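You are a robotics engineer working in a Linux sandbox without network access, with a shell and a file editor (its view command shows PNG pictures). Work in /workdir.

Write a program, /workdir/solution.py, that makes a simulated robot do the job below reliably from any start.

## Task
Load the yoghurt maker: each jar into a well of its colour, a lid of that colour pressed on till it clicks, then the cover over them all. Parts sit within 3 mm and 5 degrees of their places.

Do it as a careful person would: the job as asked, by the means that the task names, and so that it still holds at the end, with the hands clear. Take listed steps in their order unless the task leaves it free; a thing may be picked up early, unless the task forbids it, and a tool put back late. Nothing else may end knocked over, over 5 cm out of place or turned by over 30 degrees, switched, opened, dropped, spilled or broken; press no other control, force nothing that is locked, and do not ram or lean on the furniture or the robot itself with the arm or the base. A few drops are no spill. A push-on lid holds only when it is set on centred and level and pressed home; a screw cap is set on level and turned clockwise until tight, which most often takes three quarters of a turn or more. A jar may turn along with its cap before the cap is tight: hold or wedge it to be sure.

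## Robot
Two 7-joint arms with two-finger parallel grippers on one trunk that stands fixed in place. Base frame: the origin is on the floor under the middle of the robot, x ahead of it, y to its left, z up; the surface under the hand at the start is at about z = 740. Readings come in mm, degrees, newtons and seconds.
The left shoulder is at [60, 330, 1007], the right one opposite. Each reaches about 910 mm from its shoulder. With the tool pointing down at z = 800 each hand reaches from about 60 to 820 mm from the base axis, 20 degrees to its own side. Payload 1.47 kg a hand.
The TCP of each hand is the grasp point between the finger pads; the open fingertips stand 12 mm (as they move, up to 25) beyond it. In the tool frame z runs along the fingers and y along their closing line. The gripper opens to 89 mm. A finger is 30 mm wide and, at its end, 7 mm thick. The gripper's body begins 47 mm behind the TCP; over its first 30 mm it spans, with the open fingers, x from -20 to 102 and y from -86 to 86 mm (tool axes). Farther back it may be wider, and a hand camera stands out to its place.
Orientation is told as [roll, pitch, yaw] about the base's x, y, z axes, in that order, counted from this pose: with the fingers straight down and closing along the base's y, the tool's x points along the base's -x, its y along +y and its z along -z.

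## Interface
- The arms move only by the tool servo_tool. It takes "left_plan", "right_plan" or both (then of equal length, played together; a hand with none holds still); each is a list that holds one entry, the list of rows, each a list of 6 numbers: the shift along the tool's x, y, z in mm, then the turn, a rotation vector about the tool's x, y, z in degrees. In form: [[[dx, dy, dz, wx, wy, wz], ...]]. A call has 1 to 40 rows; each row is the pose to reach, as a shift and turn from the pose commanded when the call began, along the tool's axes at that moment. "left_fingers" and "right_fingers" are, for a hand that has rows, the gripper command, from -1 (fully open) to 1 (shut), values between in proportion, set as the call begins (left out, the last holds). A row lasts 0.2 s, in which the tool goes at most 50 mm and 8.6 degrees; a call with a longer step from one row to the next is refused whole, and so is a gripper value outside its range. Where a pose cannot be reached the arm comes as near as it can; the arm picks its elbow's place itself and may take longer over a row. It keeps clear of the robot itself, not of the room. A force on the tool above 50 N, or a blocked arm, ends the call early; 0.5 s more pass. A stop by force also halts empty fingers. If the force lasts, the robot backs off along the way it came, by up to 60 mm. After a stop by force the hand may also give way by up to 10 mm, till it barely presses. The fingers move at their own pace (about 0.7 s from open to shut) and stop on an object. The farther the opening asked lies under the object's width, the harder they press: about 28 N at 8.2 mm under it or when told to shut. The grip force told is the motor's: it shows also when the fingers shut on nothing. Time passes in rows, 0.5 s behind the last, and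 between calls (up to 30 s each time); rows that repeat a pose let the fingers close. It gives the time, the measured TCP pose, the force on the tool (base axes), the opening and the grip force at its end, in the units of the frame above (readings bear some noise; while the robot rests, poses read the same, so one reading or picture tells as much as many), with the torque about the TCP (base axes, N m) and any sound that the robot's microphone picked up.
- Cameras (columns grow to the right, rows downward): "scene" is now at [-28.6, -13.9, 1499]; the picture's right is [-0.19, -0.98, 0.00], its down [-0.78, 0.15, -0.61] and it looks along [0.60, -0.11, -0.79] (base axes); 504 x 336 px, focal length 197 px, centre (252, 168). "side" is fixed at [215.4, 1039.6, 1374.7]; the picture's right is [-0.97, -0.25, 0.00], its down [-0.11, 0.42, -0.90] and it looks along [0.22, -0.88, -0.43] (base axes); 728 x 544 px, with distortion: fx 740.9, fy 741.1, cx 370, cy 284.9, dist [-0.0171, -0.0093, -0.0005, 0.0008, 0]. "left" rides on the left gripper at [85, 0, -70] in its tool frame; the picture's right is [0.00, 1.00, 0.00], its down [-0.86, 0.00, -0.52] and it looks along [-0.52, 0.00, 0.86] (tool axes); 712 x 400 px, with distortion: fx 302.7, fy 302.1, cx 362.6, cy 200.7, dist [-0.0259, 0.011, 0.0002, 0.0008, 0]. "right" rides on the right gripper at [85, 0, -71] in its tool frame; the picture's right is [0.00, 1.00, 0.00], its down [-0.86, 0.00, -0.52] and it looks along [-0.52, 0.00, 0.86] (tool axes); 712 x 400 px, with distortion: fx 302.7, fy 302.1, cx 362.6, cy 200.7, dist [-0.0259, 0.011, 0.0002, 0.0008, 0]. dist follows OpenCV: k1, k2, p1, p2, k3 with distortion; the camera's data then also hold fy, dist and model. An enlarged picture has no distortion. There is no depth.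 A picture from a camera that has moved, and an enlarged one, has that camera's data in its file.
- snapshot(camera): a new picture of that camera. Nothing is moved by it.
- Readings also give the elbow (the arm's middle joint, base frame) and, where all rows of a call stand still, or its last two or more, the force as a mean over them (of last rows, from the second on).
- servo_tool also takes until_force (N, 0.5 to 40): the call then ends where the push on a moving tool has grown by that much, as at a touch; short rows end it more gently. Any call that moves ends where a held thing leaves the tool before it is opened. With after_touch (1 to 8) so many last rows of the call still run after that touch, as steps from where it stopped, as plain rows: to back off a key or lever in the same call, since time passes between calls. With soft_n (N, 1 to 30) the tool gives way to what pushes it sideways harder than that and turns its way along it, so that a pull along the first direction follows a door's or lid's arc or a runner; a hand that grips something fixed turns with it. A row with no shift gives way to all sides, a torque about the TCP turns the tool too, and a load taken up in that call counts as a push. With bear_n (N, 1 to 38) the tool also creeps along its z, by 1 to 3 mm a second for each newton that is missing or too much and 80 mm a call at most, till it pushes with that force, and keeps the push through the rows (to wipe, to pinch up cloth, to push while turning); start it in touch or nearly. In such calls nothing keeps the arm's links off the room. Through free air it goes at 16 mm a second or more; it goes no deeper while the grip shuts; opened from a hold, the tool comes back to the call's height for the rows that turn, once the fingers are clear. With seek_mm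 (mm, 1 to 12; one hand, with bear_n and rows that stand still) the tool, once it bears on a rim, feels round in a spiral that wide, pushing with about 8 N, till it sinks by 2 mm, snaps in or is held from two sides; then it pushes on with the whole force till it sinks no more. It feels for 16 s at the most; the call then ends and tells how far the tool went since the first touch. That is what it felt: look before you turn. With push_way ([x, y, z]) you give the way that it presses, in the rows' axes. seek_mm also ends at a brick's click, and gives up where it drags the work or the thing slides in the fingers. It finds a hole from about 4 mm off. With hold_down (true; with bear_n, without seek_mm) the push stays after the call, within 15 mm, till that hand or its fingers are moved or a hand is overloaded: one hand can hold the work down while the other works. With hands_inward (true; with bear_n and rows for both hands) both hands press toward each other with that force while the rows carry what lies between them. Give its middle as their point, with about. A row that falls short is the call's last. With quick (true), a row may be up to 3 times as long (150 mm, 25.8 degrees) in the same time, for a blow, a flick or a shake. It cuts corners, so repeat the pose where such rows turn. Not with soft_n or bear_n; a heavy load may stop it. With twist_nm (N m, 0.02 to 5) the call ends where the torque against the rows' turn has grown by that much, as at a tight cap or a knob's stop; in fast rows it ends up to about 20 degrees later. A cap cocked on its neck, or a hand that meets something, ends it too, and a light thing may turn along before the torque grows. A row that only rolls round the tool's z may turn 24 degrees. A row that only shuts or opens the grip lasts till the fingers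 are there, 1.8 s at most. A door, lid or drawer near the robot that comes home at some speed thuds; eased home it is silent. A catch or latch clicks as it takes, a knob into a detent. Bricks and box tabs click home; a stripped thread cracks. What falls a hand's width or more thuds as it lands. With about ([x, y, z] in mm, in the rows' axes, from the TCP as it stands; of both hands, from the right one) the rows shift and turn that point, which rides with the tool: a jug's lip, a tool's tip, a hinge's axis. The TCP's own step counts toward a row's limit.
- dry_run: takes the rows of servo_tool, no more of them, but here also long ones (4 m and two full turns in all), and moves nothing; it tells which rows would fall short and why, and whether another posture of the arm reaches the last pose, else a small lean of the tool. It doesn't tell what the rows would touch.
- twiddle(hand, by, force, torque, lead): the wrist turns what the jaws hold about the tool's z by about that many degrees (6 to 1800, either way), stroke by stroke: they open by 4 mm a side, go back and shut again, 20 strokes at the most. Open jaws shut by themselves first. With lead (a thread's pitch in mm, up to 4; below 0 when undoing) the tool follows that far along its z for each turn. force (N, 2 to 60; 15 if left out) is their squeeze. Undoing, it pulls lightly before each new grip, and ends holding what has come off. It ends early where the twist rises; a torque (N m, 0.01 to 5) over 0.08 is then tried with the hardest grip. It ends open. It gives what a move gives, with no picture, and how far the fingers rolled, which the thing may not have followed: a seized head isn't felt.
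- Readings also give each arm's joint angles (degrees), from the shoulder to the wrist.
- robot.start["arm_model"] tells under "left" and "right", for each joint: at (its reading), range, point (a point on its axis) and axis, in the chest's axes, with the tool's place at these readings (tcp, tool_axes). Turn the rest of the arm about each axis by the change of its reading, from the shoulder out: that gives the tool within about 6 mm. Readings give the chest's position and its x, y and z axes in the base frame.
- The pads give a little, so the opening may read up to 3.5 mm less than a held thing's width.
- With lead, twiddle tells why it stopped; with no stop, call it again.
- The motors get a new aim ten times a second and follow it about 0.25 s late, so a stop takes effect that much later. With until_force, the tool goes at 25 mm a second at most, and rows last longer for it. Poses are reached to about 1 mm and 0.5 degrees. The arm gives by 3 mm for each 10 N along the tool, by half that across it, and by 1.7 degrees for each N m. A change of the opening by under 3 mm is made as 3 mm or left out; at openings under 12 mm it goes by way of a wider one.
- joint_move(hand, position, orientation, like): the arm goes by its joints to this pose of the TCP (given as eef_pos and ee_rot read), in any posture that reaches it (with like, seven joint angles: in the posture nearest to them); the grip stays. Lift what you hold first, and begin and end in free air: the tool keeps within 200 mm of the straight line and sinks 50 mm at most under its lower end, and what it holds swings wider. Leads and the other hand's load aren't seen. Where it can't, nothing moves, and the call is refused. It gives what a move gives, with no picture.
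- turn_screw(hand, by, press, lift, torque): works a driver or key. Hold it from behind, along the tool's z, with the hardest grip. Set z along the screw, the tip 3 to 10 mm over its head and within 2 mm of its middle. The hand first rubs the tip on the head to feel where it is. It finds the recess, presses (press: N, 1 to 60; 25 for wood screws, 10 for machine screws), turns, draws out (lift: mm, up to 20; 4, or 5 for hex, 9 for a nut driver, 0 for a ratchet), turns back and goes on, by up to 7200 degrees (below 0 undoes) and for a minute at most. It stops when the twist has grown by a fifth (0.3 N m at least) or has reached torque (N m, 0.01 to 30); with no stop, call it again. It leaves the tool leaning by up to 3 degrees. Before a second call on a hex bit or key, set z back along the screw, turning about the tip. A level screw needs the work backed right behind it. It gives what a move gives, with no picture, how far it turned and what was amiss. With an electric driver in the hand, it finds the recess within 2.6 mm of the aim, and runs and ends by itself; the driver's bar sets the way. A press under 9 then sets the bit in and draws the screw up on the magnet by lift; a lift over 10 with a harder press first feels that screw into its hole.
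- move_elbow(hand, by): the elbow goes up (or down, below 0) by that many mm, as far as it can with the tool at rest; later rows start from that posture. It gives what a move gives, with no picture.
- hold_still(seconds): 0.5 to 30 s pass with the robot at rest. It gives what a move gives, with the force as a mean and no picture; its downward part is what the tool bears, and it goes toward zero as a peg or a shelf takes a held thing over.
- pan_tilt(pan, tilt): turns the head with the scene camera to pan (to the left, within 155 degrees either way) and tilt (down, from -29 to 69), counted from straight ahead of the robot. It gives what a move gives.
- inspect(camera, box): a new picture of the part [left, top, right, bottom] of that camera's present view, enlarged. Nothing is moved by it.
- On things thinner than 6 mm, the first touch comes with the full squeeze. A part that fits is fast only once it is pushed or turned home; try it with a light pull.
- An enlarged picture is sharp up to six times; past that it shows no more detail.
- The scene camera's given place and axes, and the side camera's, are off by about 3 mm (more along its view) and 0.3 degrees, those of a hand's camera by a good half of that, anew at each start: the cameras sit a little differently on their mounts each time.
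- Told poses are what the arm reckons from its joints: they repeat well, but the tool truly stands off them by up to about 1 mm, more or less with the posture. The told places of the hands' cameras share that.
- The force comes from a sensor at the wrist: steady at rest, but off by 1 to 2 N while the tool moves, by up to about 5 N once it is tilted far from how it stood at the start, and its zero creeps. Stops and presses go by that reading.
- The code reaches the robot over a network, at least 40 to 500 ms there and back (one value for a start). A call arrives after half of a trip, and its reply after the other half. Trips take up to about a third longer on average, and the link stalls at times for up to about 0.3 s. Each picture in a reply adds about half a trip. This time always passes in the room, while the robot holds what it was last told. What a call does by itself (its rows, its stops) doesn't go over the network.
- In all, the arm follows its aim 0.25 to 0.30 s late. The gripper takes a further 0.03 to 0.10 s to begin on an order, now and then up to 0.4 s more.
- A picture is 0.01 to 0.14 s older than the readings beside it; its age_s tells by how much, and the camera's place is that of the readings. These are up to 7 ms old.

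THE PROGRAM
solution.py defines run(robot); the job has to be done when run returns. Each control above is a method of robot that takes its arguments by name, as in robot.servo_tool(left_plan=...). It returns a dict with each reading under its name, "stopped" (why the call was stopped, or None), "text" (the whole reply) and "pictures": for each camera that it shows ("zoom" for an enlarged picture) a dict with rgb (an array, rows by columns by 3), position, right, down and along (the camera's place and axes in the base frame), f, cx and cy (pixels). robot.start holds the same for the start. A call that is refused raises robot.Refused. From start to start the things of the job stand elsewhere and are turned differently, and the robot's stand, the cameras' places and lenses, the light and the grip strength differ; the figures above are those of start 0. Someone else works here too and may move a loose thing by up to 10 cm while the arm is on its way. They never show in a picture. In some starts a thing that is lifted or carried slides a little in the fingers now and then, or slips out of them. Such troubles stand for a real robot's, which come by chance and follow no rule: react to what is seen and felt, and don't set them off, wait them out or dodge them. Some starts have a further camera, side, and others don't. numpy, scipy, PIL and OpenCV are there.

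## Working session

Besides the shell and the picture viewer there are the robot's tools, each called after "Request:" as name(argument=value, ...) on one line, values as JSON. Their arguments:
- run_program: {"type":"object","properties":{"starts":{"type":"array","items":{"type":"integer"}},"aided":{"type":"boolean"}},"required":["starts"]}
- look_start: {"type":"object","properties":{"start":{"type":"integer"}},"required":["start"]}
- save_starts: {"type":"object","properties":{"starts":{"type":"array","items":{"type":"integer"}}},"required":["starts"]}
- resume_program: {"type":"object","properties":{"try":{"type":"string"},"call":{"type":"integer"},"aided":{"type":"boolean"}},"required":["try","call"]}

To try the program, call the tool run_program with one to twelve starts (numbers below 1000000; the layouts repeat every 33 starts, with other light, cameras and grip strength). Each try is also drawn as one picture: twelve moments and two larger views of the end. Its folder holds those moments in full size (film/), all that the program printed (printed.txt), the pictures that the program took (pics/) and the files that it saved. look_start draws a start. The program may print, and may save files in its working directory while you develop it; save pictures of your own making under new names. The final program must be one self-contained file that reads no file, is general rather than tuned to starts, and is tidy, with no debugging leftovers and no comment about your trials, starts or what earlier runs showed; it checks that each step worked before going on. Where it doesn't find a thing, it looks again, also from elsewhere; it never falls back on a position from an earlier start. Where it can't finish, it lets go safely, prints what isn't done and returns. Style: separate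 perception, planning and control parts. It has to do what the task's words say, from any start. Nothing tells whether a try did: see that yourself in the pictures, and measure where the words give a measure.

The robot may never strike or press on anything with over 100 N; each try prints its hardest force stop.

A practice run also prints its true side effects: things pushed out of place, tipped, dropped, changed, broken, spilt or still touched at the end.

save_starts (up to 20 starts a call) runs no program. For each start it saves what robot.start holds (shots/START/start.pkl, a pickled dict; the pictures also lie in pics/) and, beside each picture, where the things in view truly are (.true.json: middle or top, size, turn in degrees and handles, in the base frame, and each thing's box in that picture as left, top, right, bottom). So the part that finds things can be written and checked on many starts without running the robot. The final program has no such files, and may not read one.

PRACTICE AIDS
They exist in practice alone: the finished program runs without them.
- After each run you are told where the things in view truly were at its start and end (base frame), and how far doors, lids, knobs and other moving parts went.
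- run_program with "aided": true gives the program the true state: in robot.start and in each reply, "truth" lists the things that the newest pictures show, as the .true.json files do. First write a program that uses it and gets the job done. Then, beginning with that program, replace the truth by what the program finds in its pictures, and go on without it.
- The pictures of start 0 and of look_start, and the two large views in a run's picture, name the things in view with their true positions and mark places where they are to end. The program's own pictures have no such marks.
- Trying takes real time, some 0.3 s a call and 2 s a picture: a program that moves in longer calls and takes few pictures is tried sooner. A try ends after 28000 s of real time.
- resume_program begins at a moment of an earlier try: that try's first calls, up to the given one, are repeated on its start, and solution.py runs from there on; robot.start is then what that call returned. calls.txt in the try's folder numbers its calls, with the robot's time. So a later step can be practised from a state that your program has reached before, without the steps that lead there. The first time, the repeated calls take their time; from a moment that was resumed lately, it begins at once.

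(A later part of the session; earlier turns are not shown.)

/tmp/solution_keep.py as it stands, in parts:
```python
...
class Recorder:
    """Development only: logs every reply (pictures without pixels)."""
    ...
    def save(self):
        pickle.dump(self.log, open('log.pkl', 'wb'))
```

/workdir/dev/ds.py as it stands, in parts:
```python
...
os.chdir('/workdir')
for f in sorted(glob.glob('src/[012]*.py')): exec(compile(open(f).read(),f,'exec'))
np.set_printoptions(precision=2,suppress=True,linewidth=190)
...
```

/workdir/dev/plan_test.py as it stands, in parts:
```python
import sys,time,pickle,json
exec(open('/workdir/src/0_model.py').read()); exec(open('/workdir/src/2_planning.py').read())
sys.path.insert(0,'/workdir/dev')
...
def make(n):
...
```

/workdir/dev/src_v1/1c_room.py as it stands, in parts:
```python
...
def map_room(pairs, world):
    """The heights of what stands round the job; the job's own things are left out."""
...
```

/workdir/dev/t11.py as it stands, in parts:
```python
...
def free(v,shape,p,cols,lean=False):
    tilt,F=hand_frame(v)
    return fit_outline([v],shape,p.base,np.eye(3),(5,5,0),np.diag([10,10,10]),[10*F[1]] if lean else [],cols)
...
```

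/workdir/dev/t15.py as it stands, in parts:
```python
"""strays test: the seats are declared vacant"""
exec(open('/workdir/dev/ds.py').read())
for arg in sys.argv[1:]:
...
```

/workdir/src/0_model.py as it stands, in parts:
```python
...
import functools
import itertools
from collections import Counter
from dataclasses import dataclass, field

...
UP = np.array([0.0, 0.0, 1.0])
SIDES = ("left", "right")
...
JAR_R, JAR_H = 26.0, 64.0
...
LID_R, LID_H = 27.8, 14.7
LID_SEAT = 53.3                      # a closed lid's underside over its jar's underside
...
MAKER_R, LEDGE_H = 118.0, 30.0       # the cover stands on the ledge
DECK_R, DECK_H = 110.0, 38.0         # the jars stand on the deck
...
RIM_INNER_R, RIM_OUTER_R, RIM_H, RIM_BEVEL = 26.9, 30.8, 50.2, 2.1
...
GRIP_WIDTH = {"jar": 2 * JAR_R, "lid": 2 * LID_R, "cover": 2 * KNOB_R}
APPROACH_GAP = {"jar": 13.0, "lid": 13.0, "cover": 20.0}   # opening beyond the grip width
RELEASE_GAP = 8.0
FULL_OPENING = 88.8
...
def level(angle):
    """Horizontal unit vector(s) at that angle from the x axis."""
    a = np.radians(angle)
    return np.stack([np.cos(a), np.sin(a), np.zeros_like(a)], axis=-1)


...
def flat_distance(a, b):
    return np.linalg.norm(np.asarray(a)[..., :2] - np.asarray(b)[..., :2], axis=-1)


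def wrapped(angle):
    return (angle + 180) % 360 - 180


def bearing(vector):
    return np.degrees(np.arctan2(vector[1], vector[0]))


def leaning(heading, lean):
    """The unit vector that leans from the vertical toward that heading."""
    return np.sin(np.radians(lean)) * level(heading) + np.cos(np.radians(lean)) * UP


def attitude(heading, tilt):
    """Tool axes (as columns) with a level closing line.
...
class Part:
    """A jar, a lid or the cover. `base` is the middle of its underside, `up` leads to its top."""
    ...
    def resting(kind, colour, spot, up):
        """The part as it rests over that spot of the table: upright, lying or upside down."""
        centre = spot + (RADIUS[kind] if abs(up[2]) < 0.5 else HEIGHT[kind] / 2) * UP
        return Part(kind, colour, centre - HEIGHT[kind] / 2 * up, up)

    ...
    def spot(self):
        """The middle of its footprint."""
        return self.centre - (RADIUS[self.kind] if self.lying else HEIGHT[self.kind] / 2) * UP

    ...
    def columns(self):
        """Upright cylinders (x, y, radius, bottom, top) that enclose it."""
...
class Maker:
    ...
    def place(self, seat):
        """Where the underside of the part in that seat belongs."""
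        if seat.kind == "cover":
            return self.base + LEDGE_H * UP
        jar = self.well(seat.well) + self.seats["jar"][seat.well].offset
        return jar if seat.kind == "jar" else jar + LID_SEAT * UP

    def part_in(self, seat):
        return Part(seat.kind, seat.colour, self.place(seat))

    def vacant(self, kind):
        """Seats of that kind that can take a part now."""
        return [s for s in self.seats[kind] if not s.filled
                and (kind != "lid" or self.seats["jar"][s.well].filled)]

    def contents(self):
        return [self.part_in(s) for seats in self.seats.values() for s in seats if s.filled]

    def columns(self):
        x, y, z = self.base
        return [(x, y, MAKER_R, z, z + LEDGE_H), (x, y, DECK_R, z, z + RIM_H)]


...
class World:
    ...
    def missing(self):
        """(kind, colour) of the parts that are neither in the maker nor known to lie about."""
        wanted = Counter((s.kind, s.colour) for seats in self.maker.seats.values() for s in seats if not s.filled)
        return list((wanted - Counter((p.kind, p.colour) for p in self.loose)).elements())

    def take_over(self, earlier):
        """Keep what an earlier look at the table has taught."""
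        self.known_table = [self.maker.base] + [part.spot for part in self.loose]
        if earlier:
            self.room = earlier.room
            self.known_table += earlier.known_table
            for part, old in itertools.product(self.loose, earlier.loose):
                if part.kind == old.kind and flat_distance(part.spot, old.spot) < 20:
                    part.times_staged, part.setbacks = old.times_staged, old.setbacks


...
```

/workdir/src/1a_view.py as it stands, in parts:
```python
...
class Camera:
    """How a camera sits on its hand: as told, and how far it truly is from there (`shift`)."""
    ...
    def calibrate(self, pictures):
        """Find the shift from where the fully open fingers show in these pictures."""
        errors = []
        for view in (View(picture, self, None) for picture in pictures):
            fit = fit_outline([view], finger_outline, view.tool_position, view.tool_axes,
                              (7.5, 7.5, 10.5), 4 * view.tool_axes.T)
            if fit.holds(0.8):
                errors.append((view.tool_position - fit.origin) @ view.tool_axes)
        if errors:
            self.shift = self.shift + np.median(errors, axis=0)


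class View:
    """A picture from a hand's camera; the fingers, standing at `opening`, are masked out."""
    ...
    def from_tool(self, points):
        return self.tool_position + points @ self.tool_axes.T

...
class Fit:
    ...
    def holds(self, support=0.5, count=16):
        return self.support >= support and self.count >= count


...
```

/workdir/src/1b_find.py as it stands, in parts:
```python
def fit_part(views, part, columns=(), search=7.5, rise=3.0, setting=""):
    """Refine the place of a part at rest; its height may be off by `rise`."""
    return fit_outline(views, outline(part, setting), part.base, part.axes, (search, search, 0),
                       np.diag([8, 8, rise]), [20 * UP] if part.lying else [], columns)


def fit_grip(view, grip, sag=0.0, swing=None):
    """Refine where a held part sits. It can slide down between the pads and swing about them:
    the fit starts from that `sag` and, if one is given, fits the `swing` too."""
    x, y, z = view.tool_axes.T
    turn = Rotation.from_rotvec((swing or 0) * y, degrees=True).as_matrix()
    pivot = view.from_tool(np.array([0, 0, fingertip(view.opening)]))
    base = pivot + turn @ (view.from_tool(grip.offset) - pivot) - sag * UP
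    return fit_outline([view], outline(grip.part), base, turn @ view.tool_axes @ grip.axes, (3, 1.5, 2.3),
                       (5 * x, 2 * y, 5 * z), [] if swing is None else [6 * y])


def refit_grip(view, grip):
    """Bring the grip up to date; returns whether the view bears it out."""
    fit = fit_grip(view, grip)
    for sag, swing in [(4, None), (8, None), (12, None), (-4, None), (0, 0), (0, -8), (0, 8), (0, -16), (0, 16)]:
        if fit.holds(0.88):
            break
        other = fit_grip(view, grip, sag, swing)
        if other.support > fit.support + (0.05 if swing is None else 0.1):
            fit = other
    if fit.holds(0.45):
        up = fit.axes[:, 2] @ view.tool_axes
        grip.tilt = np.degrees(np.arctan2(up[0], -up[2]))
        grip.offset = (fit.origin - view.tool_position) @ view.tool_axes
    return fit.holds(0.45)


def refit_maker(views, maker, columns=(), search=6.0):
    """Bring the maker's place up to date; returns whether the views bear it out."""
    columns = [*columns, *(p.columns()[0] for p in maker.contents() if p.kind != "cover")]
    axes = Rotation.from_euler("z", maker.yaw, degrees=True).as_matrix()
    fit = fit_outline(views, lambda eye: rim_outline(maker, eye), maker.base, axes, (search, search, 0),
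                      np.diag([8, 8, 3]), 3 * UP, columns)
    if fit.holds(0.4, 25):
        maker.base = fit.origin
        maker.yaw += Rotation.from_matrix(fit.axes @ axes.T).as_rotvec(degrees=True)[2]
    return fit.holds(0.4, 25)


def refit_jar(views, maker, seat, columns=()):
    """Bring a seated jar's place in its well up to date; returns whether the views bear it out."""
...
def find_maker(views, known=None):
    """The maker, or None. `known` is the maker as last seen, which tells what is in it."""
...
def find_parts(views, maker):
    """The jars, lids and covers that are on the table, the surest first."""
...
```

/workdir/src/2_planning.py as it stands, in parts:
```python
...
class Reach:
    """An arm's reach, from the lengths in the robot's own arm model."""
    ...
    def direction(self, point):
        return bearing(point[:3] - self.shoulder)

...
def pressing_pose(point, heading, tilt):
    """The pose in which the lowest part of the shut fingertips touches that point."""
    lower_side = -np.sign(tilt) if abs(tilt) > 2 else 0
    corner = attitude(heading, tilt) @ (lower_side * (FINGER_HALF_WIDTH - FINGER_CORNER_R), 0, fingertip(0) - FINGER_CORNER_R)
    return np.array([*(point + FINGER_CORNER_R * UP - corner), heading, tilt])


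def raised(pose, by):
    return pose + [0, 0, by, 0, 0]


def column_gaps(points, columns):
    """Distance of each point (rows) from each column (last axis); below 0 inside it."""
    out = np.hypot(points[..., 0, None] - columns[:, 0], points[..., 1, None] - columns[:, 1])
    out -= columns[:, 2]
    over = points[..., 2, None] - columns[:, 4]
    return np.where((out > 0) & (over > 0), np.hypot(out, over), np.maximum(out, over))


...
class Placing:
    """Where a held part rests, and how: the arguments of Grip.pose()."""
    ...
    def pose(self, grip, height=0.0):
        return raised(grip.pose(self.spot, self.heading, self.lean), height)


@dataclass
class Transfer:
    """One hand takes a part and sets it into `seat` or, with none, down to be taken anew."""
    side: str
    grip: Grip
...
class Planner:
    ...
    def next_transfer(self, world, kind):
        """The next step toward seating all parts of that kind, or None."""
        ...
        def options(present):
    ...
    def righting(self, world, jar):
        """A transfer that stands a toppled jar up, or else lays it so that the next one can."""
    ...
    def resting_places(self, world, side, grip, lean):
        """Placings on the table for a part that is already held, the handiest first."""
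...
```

```bash
cd /workdir && cat > src/3a_arm.py <<'EOF'


# ======================================================================================
# Control: moving the arms, and checking each step
# ======================================================================================

BRISK, GENTLE, CAREFUL, CREEP = (40.0, 7.5), (24.0, 5.5), (4.0, 2.0), (1.2, 1.0)   # mm, degrees a row
MAX_ROWS, MAX_TURN = 40, 120.0       # of one call
SETTLING_ROWS = 2
SHUT = 0.0


class Setback(Exception):
    """A step did not go as planned; the table has to be looked over again."""


class OutOfReach(Setback):
    """The arm does not get to the pose that it is sent to."""


class Arm:
    """One arm and its camera. Rows count from the commanded pose, so that is tracked (`aim`)."""

    def __init__(self, robot, side):
        self.robot, self.side = robot, side
        self.grip = self.source = None           # what it holds, and where it took that
        self.clicked = False
        self.reach = Reach(robot.start["arm_model"][side], np.array(robot.start["chest position"]))
        self.read(robot.start)
        self.camera = Camera(robot.start["pictures"][side], self.position, self.axes)
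        self.aim = self.position, self.axes
        outward = 1 if side == "left" else -1
        self.heading = self.reach.direction(self.position) + outward * robot.start[f"{side}_joint angles"][6]
        self.rest = np.array([*(self.reach.shoulder + (300, 90 * outward, 70)), 0, 0])

    def call(self, control, **arguments):
        try:
            reply = getattr(self.robot, control)(**arguments)
        except self.robot.Refused as refusal:
            raise Setback(f"the robot refused a call: {refusal}") from refusal
        self.clicked |= bool(re.search(r"heard.*(snap|click)", reply["text"]))
        return reply

    def read(self, reply):
        self.position = np.array(reply[f"{self.side}_eef_pos"], float)
        turned = Rotation.from_euler("xyz", reply[f"{self.side}_ee_rot"], degrees=True)
        self.axes = turned.as_matrix() @ np.diag([-1.0, 1.0, -1.0])
        self.force = np.array(reply[f"{self.side}_force"], float)
        self.opening = reply[f"{self.side}_opening"]

    @property
    def pose(self):
        """The commanded pose; its heading counts on past a half turn, as the wrist does."""
        position, (x, y, z) = self.aim[0], self.aim[1].T
        turned = wrapped(np.degrees(np.arctan2(y[0], -y[1])) - self.heading)
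        return np.array([*position, self.heading + turned, np.degrees(np.arctan2(x[2], -z[2]))])

    def picture(self):
        return self.call("snapshot", camera=self.side)["pictures"][self.side]

    def look(self):
        """A view from here, with the arm at rest and free. Later moves count from its pose."""
        view = View(self.picture(), self.camera, self.opening)
        self.aim = view.tool_position, view.tool_axes
        return view

    def plan(self, poses):
        """The poses as the argument of a servo call."""
        position, axes = self.aim
        turns = Rotation.from_matrix(axes.T @ attitude(poses[:, 3], poses[:, 4])).as_rotvec(degrees=True)
        return {f"{self.side}_plan": [np.hstack([(poses[:, :3] - position) @ axes, turns]).tolist()]}

    def can_follow(self, poses):
        legs = zip([self.pose, *poses], poses)
        rows = np.vstack([np.linspace(start, end, 5)[1:] for start, end in legs])
        return "short" not in self.call("dry_run", **self.plan(rows))["text"]

    def calls(self, poses, pace):
        """The way through these poses, cut into rows and those into calls."""
        last, rows = self.pose, []
        for pose in poses:
            steps = max(np.linalg.norm(pose[:3] - last[:3]) / pace[0],
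                        np.linalg.norm(pose[3:] - last[3:]) / pace[1])
            if steps > 0.02 or not rows:
                rows += [*np.linspace(last, pose, int(steps) + 2)[1:], *[pose] * SETTLING_ROWS]
            last = pose
        start, call = self.pose, []
        for row in rows:
            if len(call) == MAX_ROWS or abs(row[3] - start[3]) > MAX_TURN:
                yield np.array(call)
                start, call = call[-1], []
            call.append(row)
        yield np.array(call)

    def send(self, poses, opening=None, **options):
        """One servo call; returns why it was stopped, or None."""
        if opening is not None:
            options[f"{self.side}_fingers"] = float(np.clip(1 - 2 * opening / FULL_OPENING, -1, 1))
        reply = self.call("servo_tool", **self.plan(poses), **options)
        self.read(reply)
        self.heading = poses[-1, 3]
        self.aim = (self.position, self.axes) if reply["stopped"] else (poses[-1, :3], attitude(*poses[-1, 3:]))
        if self.grip and self.opening < GRIP_WIDTH[self.grip.part.kind] - 8:
            part, self.grip = self.grip.part, None
            raise Setback(f"the {part} slipped out of the fingers")
        return reply["stopped"]

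    def stand_still(self, opening=None):
        self.send(np.array([self.pose] * 4), opening)

    def lags(self):
        angle = Rotation.from_matrix(self.axes.T @ self.aim[1]).magnitude()
        return np.linalg.norm(self.position - self.aim[0]) > 4 or np.degrees(angle) > 2

    def move(self, poses, pace, opening=None):
        """Go through the poses, in free air."""
        for call in self.calls(poses, pace):
            stopped = self.send(call, opening)
            if stopped:
                raise Setback(f"the {self.side} arm was stopped: {stopped}")
        if self.lags():
            self.stand_still()
        if self.lags():
            self.aim = self.position, self.axes
            raise OutOfReach(f"the {self.side} arm fell short of its goal")

    def rise(self, by, pace=CAREFUL, opening=None):
        self.move([raised(self.pose, by)], pace, opening)

    def feel(self, pose, pace, force):
        """Go toward the pose till something pushes back with that force; returns whether it did."""
        return any(self.send(call, until_force=force) for call in self.calls([pose], pace))

    def press(self, most, deepest):
        """From a touch, push down harder and harder till it clicks, then ease off again."""
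        start = self.pose
        while not self.clicked and self.force[2] < most and start[2] - self.pose[2] < deepest:
            give = np.clip(0.5 * self.force[:2], -3, 3)       # the arm bends sideways under load
            if self.send(np.linspace(self.pose, self.pose + (*give, -3.5, 0, 0), 5)[1:]):
                break
            note("press", self.clicked, self.force, self.position - start[:3], quiet=True)
        note("pressed", self.clicked, self.force, self.position - start[:3], quiet=self.clicked)
        self.send(np.linspace(self.pose, start, 7)[1:])
EOF
cat > src/3b_job.py <<'EOF'


# Viewpoints (x, y, tilt) for looking the table over; neighbours of one tilt make stereo pairs.
SURVEY_HEIGHT = 1075.0
SURVEY = {"left": [(620, 300, 40), (620, 190, 40), (620, 10, 40), (520, 10, 20), (520, 190, 20), (520, 300, 20)],
          "right": [(620, -450, 40), (620, -330, 40), (620, -190, 40), (520, -190, 20), (520, -430, 20)]}
SURVEY_SHIFTS = [(0, 0, 0), (50, -55, 15), (-45, 60, 30)]      # to look again from elsewhere

HOVER = {"jar": 50.0, "lid": 40.0, "cover": 42.0}              # over the grasp, for a closer look
# Heights of a part's underside over its seat: from where on it has to be in line, and how
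# high it may come to rest and still be in.
ENTRY = {"jar": RIM_H - DECK_H, "lid": JAR_H - LID_SEAT, "cover": DECK_H - LEDGE_H}
SEATED = {"jar": 4.0, "lid": 5.5, "cover": 4.0}
IN_LINE = {"jar": 0.7, "lid": 0.5, "cover": 1.0}
SEATING_FORCE = {"jar": 9.0, "lid": 9.0, "cover": 7.0}
NUDGES = [(0, 0, 0), (0, 0, 0), (1.2, 0, 0), (-1.2, 0, 0), (0, 1.2, 0), (0, -1.2, 0)]   # for each go at a seat
TOUCH_FORCE, MAX_PRESS = 6.0, 43.0
MAX_FRUITLESS = 3                    # rounds in a row that seat nothing


class Job:
    def __init__(self, robot):
        self.arms = {side: Arm(robot, side) for side in SIDES}
        self.planner = Planner({side: arm.reach for side, arm in self.arms.items()})
        self.world = None

    # ---- The whole job ----

    def do(self):
        """Load the maker as far as that can be done, and leave the hands empty and clear."""
        fruitless = 0
        while fruitless < MAX_FRUITLESS:
            left_to_do = self.undone()
            try:
                self.clear_hands()
                if left_to_do and fruitless < MAX_FRUITLESS - 1:
                    self.survey()
                    for kind in ("jar", "lid", "cover"):
                        self.fill(kind)
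                    self.clear_hands()
                return
            except Setback as setback:
                note(f"Setback: {setback}")
            fruitless = fruitless + 1 if self.undone() == left_to_do else 0

    def fill(self, kind):
        """Seat all parts of one kind."""
        while self.world.maker.vacant(kind):
            transfer = self.planner.next_transfer(self.world, kind)
            if not transfer:
                raise Setback(f"no {kind} for the places left is in sight and in reach")
            arm, part = self.arms[transfer.side], transfer.grip.part
            note("transfer", transfer.side, str(part), part.spot, transfer.grip.tilt, transfer.source.heading, transfer.source.lean,
                 str(transfer.seat), transfer.target.heading, transfer.target.lean, quiet=bool(transfer.seat))
            for other in self.arms.values():
                if other is not arm:
                    self.park(other)
            try:
                self.pick(arm, transfer.grip, transfer.source)
                if transfer.seat:
                    self.seat(arm, transfer.seat, transfer.target.heading)
                else:
                    part.times_staged += bool(transfer.target.lean) or part.upright
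                    self.set_down(arm, transfer.target)
            except Setback:
                part.setbacks += 1
                raise

    def undone(self):
        if not self.world:
            return ["the yoghurt maker was not found"]
        return [f"the {seat} is not in place" for seats in self.world.maker.seats.values()
                for seat in seats if not seat.filled]

    # ---- Getting about ----

    def travel(self, arm, goal, opening=None):
        """Take the hand, with what it holds, over everything to the goal."""
        routes = self.planner.routes(self.world, arm.side, arm.pose, goal, max(opening or 0, arm.opening), arm.grip)
        route = next(filter(arm.can_follow, routes), None)
        if not route:
            raise OutOfReach(f"the {arm.side} hand has no free way")
        if np.linalg.norm(route[0] - arm.pose) > 1:
            arm.move(route[:1], GENTLE if arm.grip else BRISK)
        arm.move(route[1:], GENTLE if arm.grip else BRISK, opening)

    def approach(self, arm, grip, placing, height, opening=None):
        """Travel to that height over a placing; if the arm can't manage it, rule it out."""
        try:
            self.travel(arm, placing.pose(grip, height), opening)
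        except OutOfReach:
            arm.reach.barred.append(placing.pose(grip))
            raise

    def park(self, arm):
        if np.linalg.norm(arm.pose - arm.rest) < 5:
            return
        routes = self.planner.routes(self.world, arm.side, arm.pose, arm.rest, arm.opening) if self.world else iter(())
        over_all = raised(arm.pose, max(SURVEY_HEIGHT - 100 - arm.pose[2], 0))
        arm.move(next(routes, [over_all, arm.rest]), BRISK)

    def clear_hands(self):
        """Set down whatever is held and take both hands out of the way."""
        for arm in self.arms.values():
            if arm.grip:
                self.put_back(arm)
        for arm in self.arms.values():
            self.park(arm)

    # ---- Looking the table over ----

    def look_round(self, shift):
        """Views from above the table, and the pairs of them that suit stereo."""
        views, pairs = [], []
        for side, viewpoints in SURVEY.items():
            arm, pictures = self.arms[side], []
            for x, y, tilt in viewpoints:
                arm.move([np.array([*np.add((x, y, SURVEY_HEIGHT), shift), 0, tilt])], BRISK, FULL_OPENING)
                pictures.append(arm.picture())
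            arm.move([arm.rest], BRISK)
            if not self.world:
                arm.camera.calibrate(pictures)
            own = [View(picture, arm.camera, FULL_OPENING) for picture in pictures]
            pairs += [(own[i], own[i + 1]) for i in range(len(own) - 1) if viewpoints[i][2] == viewpoints[i + 1][2]]
            views += own
        return views, pairs

    def survey(self):
        """Find the maker, the loose parts and the room; look from elsewhere for what is missing."""
        views, pairs, world = [], [], None
        for shift in SURVEY_SHIFTS:
            more_views, more_pairs = self.look_round(shift)
            views, pairs = views + more_views, pairs + more_pairs
            maker = find_maker(views, self.world and self.world.maker)
            if maker:
                world = World(maker, find_parts(views, maker))
                world.count_seated()
                if not world.missing():
                    break
                note("missing", world.missing())
        if not world:
            raise Setback("the yoghurt maker is not in sight")
        world.take_over(self.world)
        world.room = world.room or map_room(pairs, world)
        self.world = world

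    # ---- Taking and setting down ----

    def locate(self, arm, part):
        """Bring the places of the part and of its neighbours up to date from a closer look."""
        view = arm.look()
        for other in self.world.loose:
            if other is not part and other.kind != "cover" and flat_distance(other.base, part.base) < 130:
                refit_part(view, other, self.world.columns(without=[other]))
        if not refit_part(view, part, self.world.columns(without=[part])):
            raise Setback(f"the {part} is no longer where it was")

    def pick(self, arm, grip, source):
        """Take a part; the hand stays low over where it lay."""
        part, width = grip.part, GRIP_WIDTH[grip.part.kind]
        self.approach(arm, grip, source, HOVER[part.kind], width + APPROACH_GAP[part.kind])
        self.locate(arm, part)
        source = source.following(part)
        arm.move([source.pose(grip, HOVER[part.kind] - 4)], CAREFUL)
        if arm.feel(source.pose(grip), CAREFUL, TOUCH_FORCE) and arm.position[2] > source.pose(grip, 3)[2]:
            arm.reach.barred.append(source.pose(grip))
            arm.rise(20)
            raise Setback(f"something is in the fingers' way to the {part}")
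        arm.stand_still(SHUT)
        if abs(arm.opening - width) > 4:
            arm.stand_still(width + APPROACH_GAP[part.kind])
            raise Setback(f"the fingers did not close on the {part}")
        arm.grip, arm.source = grip, source
        self.check_grip(arm)

    def check_grip(self, arm):
        """See where the held part sits now, as it may slide or swing; returns the view."""
        view = arm.look()
        seen = refit_grip(view, arm.grip)
        note("grip", seen, arm.grip.offset, arm.grip.tilt, quiet=seen)
        return view

    def release(self, arm):
        """Let go and rise clear of the part."""
        kind, arm.grip = arm.grip.part.kind, None
        arm.stand_still(GRIP_WIDTH[kind] + RELEASE_GAP)
        arm.rise(12)
        arm.rise(HOVER[kind] - 12, GENTLE)

    def set_down(self, arm, placing):
        """Rest the held part on the table."""
        grip, part = arm.grip, arm.grip.part
        self.approach(arm, grip, placing, HOVER[part.kind])
        self.check_grip(arm)
        if not arm.feel(placing.pose(grip, 5), CAREFUL, TOUCH_FORCE):
            arm.feel(placing.pose(grip, -10), CREEP, TOUCH_FORCE)
        if arm.position[2] > placing.pose(grip, 7)[2]:
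            arm.rise(15)
            raise Setback(f"something is in the way of setting the {part} down")
        rested = Part.resting(part.kind, part.colour, placing.spot, leaning(placing.heading, placing.lean))
        part.base, part.up = rested.base, rested.up
        self.release(arm)

    def put_back(self, arm):
        """Set the held part down where it came from, or else on some free spot."""
        places = self.planner.resting_places(self.world, arm.side, arm.grip, arm.source.lean)
        if arm.source.spot[2] < self.world.table_z + 10:
            places.insert(0, arm.source)
        for placing in places:
            try:
                return self.set_down(arm, placing)
            except Setback:
                if not arm.grip:
                    raise
        raise Setback(f"there is no place to set the {arm.grip.part} down")

    # ---- Seating ----

    def sight(self, arm, seat):
        """See the held part and its seat in one picture, so that errors common to both cancel."""
        view, grip, maker = self.check_grip(arm), arm.grip, self.world.maker
        held = [] if seat.kind == "cover" else Part(seat.kind, seat.colour, view.from_tool(grip.offset)).columns()
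        if not refit_maker([view], maker, held + [p.columns()[0] for p in self.world.loose if p is not grip.part]):
            raise Setback("the yoghurt maker is no longer where it was")
        if seat.kind == "lid":
            refit_jar([view], maker, maker.seats["jar"][seat.well], held)
        return maker.place(seat)

    def line_up(self, arm, seat, heading, nudge):
        """Bring the held part in line just over its seat; returns the placing that seats it."""
        for _ in range(4):
            placing = Placing(self.sight(arm, seat) + nudge, heading)
            goal = placing.pose(arm.grip, ENTRY[seat.kind] + 4)
            error = goal - arm.pose
            note("line", error, quiet=True)
            if np.hypot(*error[:2]) < IN_LINE[seat.kind] and abs(error[4]) < 1.5:
                break
            arm.move([goal], CREEP)
        return placing

    def seat(self, arm, seat, heading):
        """Carry the held part to its seat, put it in and see that it sits there."""
        grip, maker, kind = arm.grip, self.world.maker, seat.kind
        top = max(column[4] for column in maker.columns() + [p.columns()[0] for p in maker.contents()])
        clear = top + 18 - maker.place(seat)[2]
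        self.approach(arm, grip, Placing(maker.place(seat), heading), clear)
        placing = Placing(self.sight(arm, seat), heading)
        arm.move([placing.pose(grip, clear - 4)], CAREFUL)
        if arm.feel(placing.pose(grip, ENTRY[kind] + 5), CAREFUL, TOUCH_FORCE):
            arm.rise(15)
            raise Setback(f"something is in the way to the place of the {seat}")
        arm.clicked = False
        for nudge in NUDGES:
            placing = self.line_up(arm, seat, heading, nudge)
            touched = arm.feel(placing.pose(grip, -10), CREEP, SEATING_FORCE[kind])
            tilt = grip.tilt
            view = self.check_grip(arm)
            height = view.from_tool(grip.offset)[2] - placing.spot[2]
            good = touched and height < SEATED[kind] and abs(grip.tilt - tilt) < 4
            note("seat", str(seat), touched, height, grip.tilt - tilt, arm.force, quiet=good)
            if good:
                break
            arm.move([raised(arm.pose, ENTRY[kind] + 6 - min(height, ENTRY[kind]))], CAREFUL)
        else:
            raise Setback(f"the {seat} does not go in")
        grip.part.base, grip.part.up = maker.place(seat), UP
        self.release(arm)
        self.confirm(arm, grip.part, seat)
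        if kind == "lid":
            self.press_home(arm, grip.part)
        self.world.count_in(grip.part, seat)

    def confirm(self, arm, part, seat):
        """See that the part, now let go, rests in its seat."""
        view, maker = arm.look(), self.world.maker
        refit_maker([view], maker, [] if part.kind == "cover" else part.columns())
        part.base = maker.place(seat)
        others = [p.columns()[0] for p in maker.contents()] if part.kind != "cover" else []
        seen = refit_part(view, part, others, "in well")
        error = part.base - maker.place(seat)
        good = seen and np.hypot(*error[:2]) < 3 and abs(error[2]) < SEATED[part.kind]
        note("confirm", seen, error, quiet=good)
        if not good:
            raise Setback(f"the {seat} is not seen in its place")

    def press_home(self, arm, lid):
        """Push the lid down at its middle with the shut fingertips till it clicks."""
        if not arm.clicked:
            touching = pressing_pose(lid.base + LID_H * UP, *arm.pose[3:])
            arm.stand_still(SHUT)
            arm.move([raised(touching, 9)], CAREFUL)
            if arm.feel(raised(touching, -8), CREEP, TOUCH_FORCE):
                arm.press(MAX_PRESS, 45)
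            arm.rise(25)
        if not arm.clicked:
            raise Setback(f"the {lid} did not click")


def note(*what, quiet=False):
    ROBOT.note(*what)
    if not quiet: print(*[np.round(w, 1) if isinstance(w, (np.ndarray, float)) else w for w in what])


def run(robot):
    global ROBOT
    robot = ROBOT = Recorder(robot)
    job = Job(robot)
    try:
        job.do()
    finally:
        robot.save()
    for line in job.undone():
        print(f"Not done: {line}")
EOF
python3 - <<'EOF'
p='src/0_model.py'; s=open(p).read()
s=s.replace('import itertools\n','import itertools\nimport re\n')
s=s.replace('''    def take_over(self, earlier):''','''    def count_in(self, part, seat):
        self.loose.remove(part)
        seat.filled = True

    def count_seated(self):
        """Count in the jars and the cover that sit in a seat of theirs; a lid has yet to click."""
        for seat in self.maker.vacant("jar") + self.maker.vacant("cover"):
            for part in self.loose:
                if str(part) == str(self.maker.part_in(seat)) and np.linalg.norm(part.base - self.maker.place(seat)) < 3:
                    self.count_in(part, seat)
                    break

    def take_over(self, earlier):''')
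s=s.replace("self.known_table = [self.maker.base] + [part.spot for part in self.loose]","self.known_table = [self.maker.base] + [part.spot for part in self.loose]")
open(p,'w').write(s)
p='src/1b_find.py'; s=open(p).read()
s=s.replace('''def fit_grip(view''','''def refit_part(view, part, columns, setting=""):
    """Bring a part's place up to date; returns whether the view bears it out."""
    fit = fit_part([view], part, columns, setting=setting)
    seen = fit.holds(0.3 if part.kind == "cover" else 0.5, 20)
    note("part", str(part), fit.support, fit.count, fit.origin - part.base, quiet=True)
    if seen:
        part.base, part.up = fit.origin, fit.axes[:, 2]
    return seen


def fit_grip(view''',1)
s=s.replace("if fit.holds(0.88):","if fit.holds(0.8):")
s=s.replace('''    if fit.holds(0.45):
        up =''','''    note("gripfit", fit.support, fit.count, quiet=True)
    if fit.holds(0.45):
        up =''')
s=s.replace('''    if fit.holds(0.4, 25):
        maker.base''','''    note("maker", fit.support, fit.count, fit.origin - maker.base, quiet=True)
    if fit.holds(0.4, 25):
        maker.base''')
open(p,'w').write(s)
p='src/2_planning.py'; s=open(p).read()
s=s.replace('''        return raised(grip.pose(self.spot, self.heading, self.lean), height)
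''','''        return raised(grip.pose(self.spot, self.heading, self.lean), height)

    def following(self, part):
        """This placing, moved to where the part is now known to be."""
        turned = wrapped(bearing(part.up * self.lean) - self.heading) if self.lean else 0
        return Placing(part.spot, self.heading + turned, self.lean)
''')
open(p,'w').write(s)
p='dev/ds.py'; s=open(p).read()
s=s.replace("for f in sorted(glob.glob('src/[012]*.py'))","def note(*a,**k): pass\nfor f in sorted(glob.glob('src/[012]*.py'))")
open(p,'w').write(s)
EOF
sh dev/build.sh; cat dev/plan_test.py | head -40; cat runs/014_start1/printed.txt | head -20
```

```text
1691 solution.py
import sys,time,pickle,json
exec(open('/workdir/src/0_model.py').read()); exec(open('/workdir/src/2_planning.py').read())
sys.path.insert(0,'/workdir/dev')
import os; os.chdir('/workdir/dev')
from g4 import truth
COL={'blueberry':'blue','maple':'yellow','strawberry':'red'}
TB=pickle.load(open('table.pkl','rb'))
def fake_room(xe,ye):
    cell=5.; corner=(200,-750); X,Y=np.mgrid[200:1150:cell,-750:600:cell]; H=np.zeros_like(X)
    H[(X>xe+268)&(Y>ye+3)]=905
    card=(X>xe+410)&(X<xe+640)&(Y>ye-450)&(Y<ye-20); H[card]=740+(X[card]-xe-410)*1.2
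    return Room(corner,cell,H,740.)
def make(n):
    T=truth(n); s=pickle.load(open(f'../shots/{n}/start.pkl','rb'))
    M=[t for t in T if t['name']=='yoghurt maker'][0]
    maker=Maker([*M['centre'][:2],740],M['yaw']+270,['blue','yellow','red','yellow','blue','red','yellow'])
    loose=[]
    for t in T:
        k=t['name'].split(); 
        if k[-1]=='maker': continue
        loose.append(Part(k[-1],'' if k[-1]=='cover' else COL.get(k[0],k[0]),np.array([*t['centre'][:2],740.])))
    xe,ye=TB[n]; xe=30+50*round((xe-30)/50); ye=40+50*round((ye-40)/50)
    w=World(maker,loose,fake_room(xe,ye),[p.base.copy() for p in loose]+[maker.base])
    return w,Planner({h:Reach(s['arm_model'][h],np.array(s['chest position'])) for h in SIDES})
if __name__=='__main__':
  for n in map(int,sys.argv[1:]):
    w,P=make(n); t0=time.time(); out=[]
    for kind in ('jar','lid','cover'):
        while w.maker.vacant(kind):
            tr=P.next_transfer(w,kind,[p for p in w.loose if p.kind==kind])
            if tr is None: out.append('STUCK '+str([p.base[:2] for p in w.loose if p.kind==kind])); break
            dest=w.maker.place(tr.seat) if tr.seat else tr.spot
            off=grasp_offset(kind,tr.tilt)
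            r=P.route(w,tr.side,holding_pose(tr.part.base,off,tr.pick_heading,tr.tilt),holding_pose(dest,off,tr.place_heading,tr.tilt),GRIP_WIDTH[kind],(tr.part,off))
            out.append(f"{tr.side[0]}{tr.tilt:.0f}({tr.pick_heading:.0f},{tr.place_heading:.0f})>{tr.seat.well if tr.seat else 'S'}"+('' if r else 'NOROUTE'))
            if tr.seat: tr.seat.filled=True; w.loose.remove(tr.part)
            else: tr.part.base=tr.spot; tr.part.times_staged+=1
        out.append('|')
    print(n,w.maker.base[:2],f'{time.time()-t0:.0f}s',' '.join(out),flush=True)
{'stopped': None, 'text': 'every row is in reach', 'every row is in reach': '', 'truth': [{'name': 'yoghurt maker', 'centre': [630.0, -90.0, 765.0], 'size': [236.0, 236.0, 50.0], 'yaw': -90.0, 'tilt': 0, 'foot_top_z': [740.0, 790.0]}, {'name': 'blueberry yoghurt jar', 'centre': [461.0, 277.0, 772.0], 'size': [52.0, 52.0, 64.0], 'yaw': 166.0, 'tilt': 0, 'foot_top_z': [740.0, 804.0]}, {'name': 'maple yoghurt jar', 'centre': [714.0, 90.0, 772.0], 'size': [52.0, 52.0, 64.0], 'yaw': -75.0, 'tilt': 0, 'foot_top_z': [740.0, 804.0]}, {'name': 'strawberry yoghurt jar', 'centre': [550.0, 244.0, 772.0], 'size': [52.0, 52.0, 64.0], 'yaw': -154.0, 'tilt': 0, 'foot_top_z': [740.0, 804.0]}, {'name': 'maple yoghurt jar', 'centre': [559.0, 73.0, 772.0], 'size': [52.0, 52.0, 64.0], 'yaw': -2.0, 'tilt': 0, 'foot_top_z': [740.0, 804.0]}, {'name': 'blueberry yoghurt jar', 'centre': [645.0, 272.0, 772.0], 'size': [52.0, 52.0, 64.0], 'yaw': 89.0, 'tilt': 0, 'foot_top_z': [740.0, 804.0]}, {'name': 'strawberry yoghurt jar', 'centre': [627.0, 160.0, 772.0], 'size': [52.0, 52.0, 64.0], 'yaw': 19.0, 'tilt': 0, 'foot_top_z': [740.0, 804.0]}, {'name': 'maple yoghurt jar', 'centre': [531.0, 162.0, 772.0], 'size': [52.0, 52.0, 64.0], 'yaw': -171.0, 'tilt':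 0, 'foot_top_z': [740.0, 804.0]}, {'name': 'yoghurt maker cover', 'centre': [695.0, -384.0, 796.0], 'size': [230.0, 230.0, 112.0], 'yaw': 33.0, 'tilt': 0, 'foot_top_z': [740.0, 852.0]}, {'name': 'blue jar lid', 'centre': [443.0, -11.0, 747.0], 'size': [56.0, 56.0, 15.0], 'yaw': -13.0, 'tilt': 0, 'foot_top_z': [740.0, 755.0]}, {'name': 'yellow jar lid', 'centre': [470.0, -279.0, 747.0], 'size': [56.0, 56.0, 15.0], 'yaw': 11.0, 'tilt': 0, 'foot_top_z': [740.0, 755.0]}, {'name': 'red jar lid', 'centre': [446.0, -90.0, 747.0], 'size': [56.0, 56.0, 15.0], 'yaw': 4.0, 'tilt': 0, 'foot_top_z': [740.0, 755.0]}, {'name': 'yellow jar lid', 'centre': [414.0, 185.0, 747.0], 'size': [56.0, 56.0, 15.0], 'yaw': 24.0, 'tilt': 0, 'foot_top_z': [740.0, 755.0]}, {'name': 'blue jar lid', 'centre': [463.0, -442.0, 747.0], 'size': [56.0, 56.0, 15.0], 'yaw': 16.0, 'tilt': 0, 'foot_top_z': [740.0, 755.0]}, {'name': 'red jar lid', 'centre': [464.0, 74.0, 747.0], 'size': [56.0, 56.0, 15.0], 'yaw': 178.0, 'tilt': 0, 'foot_top_z': [740.0, 755.0]}, {'name': 'yellow jar lid', 'centre': [463.0, -196.0, 747.0], 'size': [56.0, 56.0, 15.0], 'yaw': -12.0, 'tilt': 0, 'foot_top_z': [740.0, 755.0]}], 'pictures': {}}
420 -200 -40 .............
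420 -200 -25 .............
420 -200 50 .............
420 -200 65 .............
480 -50 -40 .............
480 -50 -25 .............
{'stopped': None, 'text': 'right hand would fall short: row 17, 18, 19 (row 17: joint 7 at its end (1 is at the shoulder); short by 1.0 mm and 5.0 degrees; another posture of the arm reaches the last pose)', 'right hand would fall short': 'row 17, 18, 19 (row 17: joint 7 at its end (1 is at the shoulder); short by 1.0 mm and 5.0 degrees; another posture of the arm reaches the last pose)', 'truth': [{'name': 'yoghurt maker', 'centre': [630.0, -90.0, 765.0], 'size': [236.0, 236.0, 50.0], 'yaw': -90.0, 'tilt': 0, 'foot_top_z': [740.0, 790.0]}, {'name': 'blueberry yoghurt jar', 'centre': [461.0, 277.0, 772.0], 'size': [52.0, 52.0, 64.0], 'yaw': 166.0, 'tilt': 0, 'foot_top_z': [740.0, 804.0]}, {'name': 'maple yoghurt jar', 'centre': [714.0, 90.0, 772.0], 'size': [52.0, 52.0, 64.0], 'yaw': -75.0, 'tilt': 0, 'foot_top_z': [740.0, 804.0]}, {'name': 'strawberry yoghurt jar', 'centre': [550.0, 244.0, 772.0], 'size': [52.0, 52.0, 64.0], 'yaw': -154.0, 'tilt': 0, 'foot_top_z': [740.0, 804.0]}, {'name': 'maple yoghurt jar', 'centre': [559.0, 73.0, 772.0], 'size': [52.0, 52.0, 64.0], 'yaw': -2.0, 'tilt': 0, 'foot_top_z': [740.0, 804.0]}, {'name': 'blueberry yoghurt jar', 'centre': [645.0, 272.0, 772.0], 'size': [52.0, 52.0, 64.0], 'yaw': 89.0, 'tilt': 0, 'foot_top_z': [740.0, 804.0]}, {'name': 'strawberry yoghurt jar', 'centre': [627.0, 160.0, 772.0], 'size': [52.0, 52.0, 64.0], 'yaw': 19.0, 'tilt': 0, 'foot_top_z': [740.0, 804.0]}, {'name': 'maple yoghurt jar', 'centre': [531.0, 162.0, 772.0], 'size': [52.0, 52.0, 64.0], 'yaw': -171.0, 'tilt': 0, 'foot_top_z': [740.0, 804.0]}, {'name': 'yoghurt maker cover', 'centre': [695.0, -384.0, 796.0], 'size': [230.0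, 230.0, 112.0], 'yaw': 33.0, 'tilt': 0, 'foot_top_z': [740.0, 852.0]}, {'name': 'blue jar lid', 'centre': [443.0, -11.0, 747.0], 'size': [56.0, 56.0, 15.0], 'yaw': -13.0, 'tilt': 0, 'foot_top_z': [740.0, 755.0]}, {'name': 'yellow jar lid', 'centre': [470.0, -279.0, 747.0], 'size': [56.0, 56.0, 15.0], 'yaw': 11.0, 'tilt': 0, 'foot_top_z': [740.0, 755.0]}, {'name': 'red jar lid', 'centre': [446.0, -90.0, 747.0], 'size': [56.0, 56.0, 15.0], 'yaw': 4.0, 'tilt': 0, 'foot_top_z': [740.0, 755.0]}, {'name': 'yellow jar lid', 'centre': [414.0, 185.0, 747.0], 'size': [56.0, 56.0, 15.0], 'yaw': 24.0, 'tilt': 0, 'foot_top_z': [740.0, 755.0]}, {'name': 'blue jar lid', 'centre': [463.0, -442.0, 747.0], 'size': [56.0, 56.0, 15.0], 'yaw': 16.0, 'tilt': 0, 'foot_top_z': [740.0, 755.0]}, {'name': 'red jar lid', 'centre': [464.0, 74.0, 747.0], 'size': [56.0, 56.0, 15.0], 'yaw': 178.0, 'tilt': 0, 'foot_top_z': [740.0, 755.0]}, {'name': 'yellow jar lid', 'centre': [463.0, -196.0, 747.0], 'size': [56.0, 56.0, 15.0], 'yaw': -12.0, 'tilt': 0, 'foot_top_z': [740.0, 755.0]}], 'pictures': {}}
480 -50 50 ...........x.
480 -50 65 xx.........xx
560 40 -40 .....xxx.....
560 40 -25 .....xxx.....
560 40 50 xxx.......xxx
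560 40 65 xxx.......xxx
650 60 -40 ...xxxxxxx.x.
650 60 -25 ....xxxxx..x.
650 60 50 xxxx.....xxxx
650 60 65 xxxx.....xxxx
700 -330 -40 ....xxxxx....
700 -330 -25 .....xxx.....
```

```bash
cd /workdir && python3 - <<'EOF'
p='dev/plan_test.py'; s=open(p).read()
s=s[:s.index("if __name__")]
s=s.replace("['blue','yellow','red','yellow','blue','red','yellow']","['blue','red','yellow','blue','yellow','red','yellow']")
s+='''def step(w,P,tr):
    g=tr.grip; p=g.part
    r=next(P.routes(w,tr.side,tr.source.pose(g),tr.target.pose(g,50),GRIP_WIDTH[p.kind],g),None)
    out=f"{tr.side[0]}{g.tilt-tr.source.lean:.0f}({tr.source.heading:.0f},{tr.target.heading:.0f})>{tr.seat.well if tr.seat else 'L' if tr.target.lean else 'S'}"+('' if r else 'NOROUTE')
    if tr.seat: w.count_in(p,tr.seat)
    else:
        p.times_staged+=bool(tr.target.lean) or p.upright
        q=Part.resting(p.kind,p.colour,tr.target.spot,leaning(tr.target.heading,tr.target.lean)); p.base,p.up=q.base,q.up
    return out
if __name__=='__main__':
  mode=sys.argv[1]; rng=np.random.default_rng(1)
  for n in map(int,sys.argv[2:]):
    w,P=make(n); t0=time.time(); out=[]
    if mode=='all':
      for kind in ('jar','lid','cover'):
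        while w.maker.vacant(kind):
            tr=P.next_transfer(w,kind)
            if tr is None: out.append('STUCK '+str([p.base[:2] for p in w.loose if p.kind==kind])); break
            out.append(step(w,P,tr))
        out.append('|')
    else:
      for k in range(4):
        w,P=make(n); jars=[p for p in w.loose if p.kind=='jar']; rng.shuffle(jars); gone=rng.integers(0,6)
        for p in jars[1:1+gone]: w.count_in(p,[s for s in w.maker.vacant('jar') if s.colour==p.colour][0])
        p=jars[0]; a=rng.uniform(0,360)
        for _ in range(50):
            q=Part.resting('jar',p.colour,p.spot+rng.uniform(10,40)*level(rng.uniform(0,360)),level(a))
            if column_gaps(q.spot,w.columns(without=[p])).min()>33: break
        p.base,p.up=q.base,q.up; out.append(f'[{p.spot[0]:.0f},{p.spot[1]:.0f} a{a:.0f} n{7-gone}]')
        while p.lying:
            tr=P.righting(w,p)
            if tr is None: out.append('STUCK'); break
            out.append(step(w,P,tr))
    print(n,w.maker.base[:2],f'{time.time()-t0:.0f}s',' '.join(out),flush=True)
'''
open(p,'w').write(s)
EOF
(python3 dev/plan_test.py all 13 7 21 > dev/a.txt 2>&1 &) ; timeout 400 python3 dev/plan_test.py right 0 1 13 32 7 20; cat dev/a.txt
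```

```text
0 [ 580. -152.] 36s [662,18 a298 n2] r-25(-62,0)>S [502,36 a119 n4] l0(-61,45)>L r65(45,60)>S [510,15 a101 n3] l0(-79,-15)>L l65(-15,-15)>S [476,9 a58 n6] r-5(58,90)>L r-25(90,-15)>S
1 [630. -90.] 31s [454,268 a165 n4] l65(-15,-30)>S [646,186 a184 n4] l0(4,-15)>L l65(-15,-30)>S [641,168 a289 n2] l-25(-71,-15)>S [639,264 a99 n5] l0(-81,0)>L l65(0,-30)>S
13 [730. -90.] 25s [646,76 a230 n5] l-25(-130,-30)>S [737,305 a212 n3] l35(32,-30)>L l65(-30,-30)>S [672,155 a238 n2] r65(58,105)>S [759,197 a59 n3] l15(59,-30)>L l-25(-30,-30)>S
32 [ 680. -190.] 27s [790,221 a94 n4] STUCK [571,-33 a155 n4] l60(-25,-75)>S [774,247 a71 n4] STUCK [778,9 a251 n2] r30(71,15)>L l65(15,-15)>S
7 [ 685. -208.] 22s [594,-30 a262 n2] l-25(-98,-15)>S [526,183 a113 n6] l65(-67,-0)>S [756,-45 a215 n3] r10(35,15)>L l65(15,-15)>S [755,194 a77 n5] l-15(-103,-105)>L r-25(75,15)>S
20 [ 737. -139.] 22s [719,240 a54 n3] l-10(-126,-60)>L l65(-60,-60)>S [662,95 a141 n3] l0(-39,-30)>L l65(-30,-75)>S [544,229 a250 n4] l65(70,-15)>S [540,189 a273 n2] l-25(-87,-15)>S
13 [730. -90.] 33s r25(39,20)>4 r25(32,56)>3 r10(37,14)>2 l20(-6,-27)>5 l10(-12,-20)>6 l50(49,-28)>S l25(30,30)>0 r0(41,-29)>1 | r10(-7,14)>2 r20(52,-0)>5 l35(-18,-38)>4 r25(47,56)>3 r5(36,-24)>1 r5(17,26)>6 r0(7,77)>0 | r20(-3,20)>None |
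7 [ 685. -208.] 29s r0(42,6)>1 r20(24,13)>4 r20(36,57)>3 r10(47,9)>2 l25(-19,-36)>5 l30(49,-44)>0 r0(28,32)>6 | r0(37,4)>2 r0(34,-24)>1 r5(31,2)>5 r0(47,27)>6 r0(24,77)>0 r10(-25,52)>3 r15(-7,-52)>4 | r0(-12,11)>None |
21 [ 730. -140.] 25s r20(41,17)>4 r30(33,57)>3 r15(29,10)>2 l25(-7,-30)>5 l30(-21,-18)>6 l30(42,-40)>1 r0(41,83)>0 | r0(1,22)>6 r5(12,10)>2 r0(36,-23)>1 r0(38,78)>0 r15(31,1)>5 r35(47,-33)>4 r25(-10,57)>3 | r15(-6,16)>None |
```

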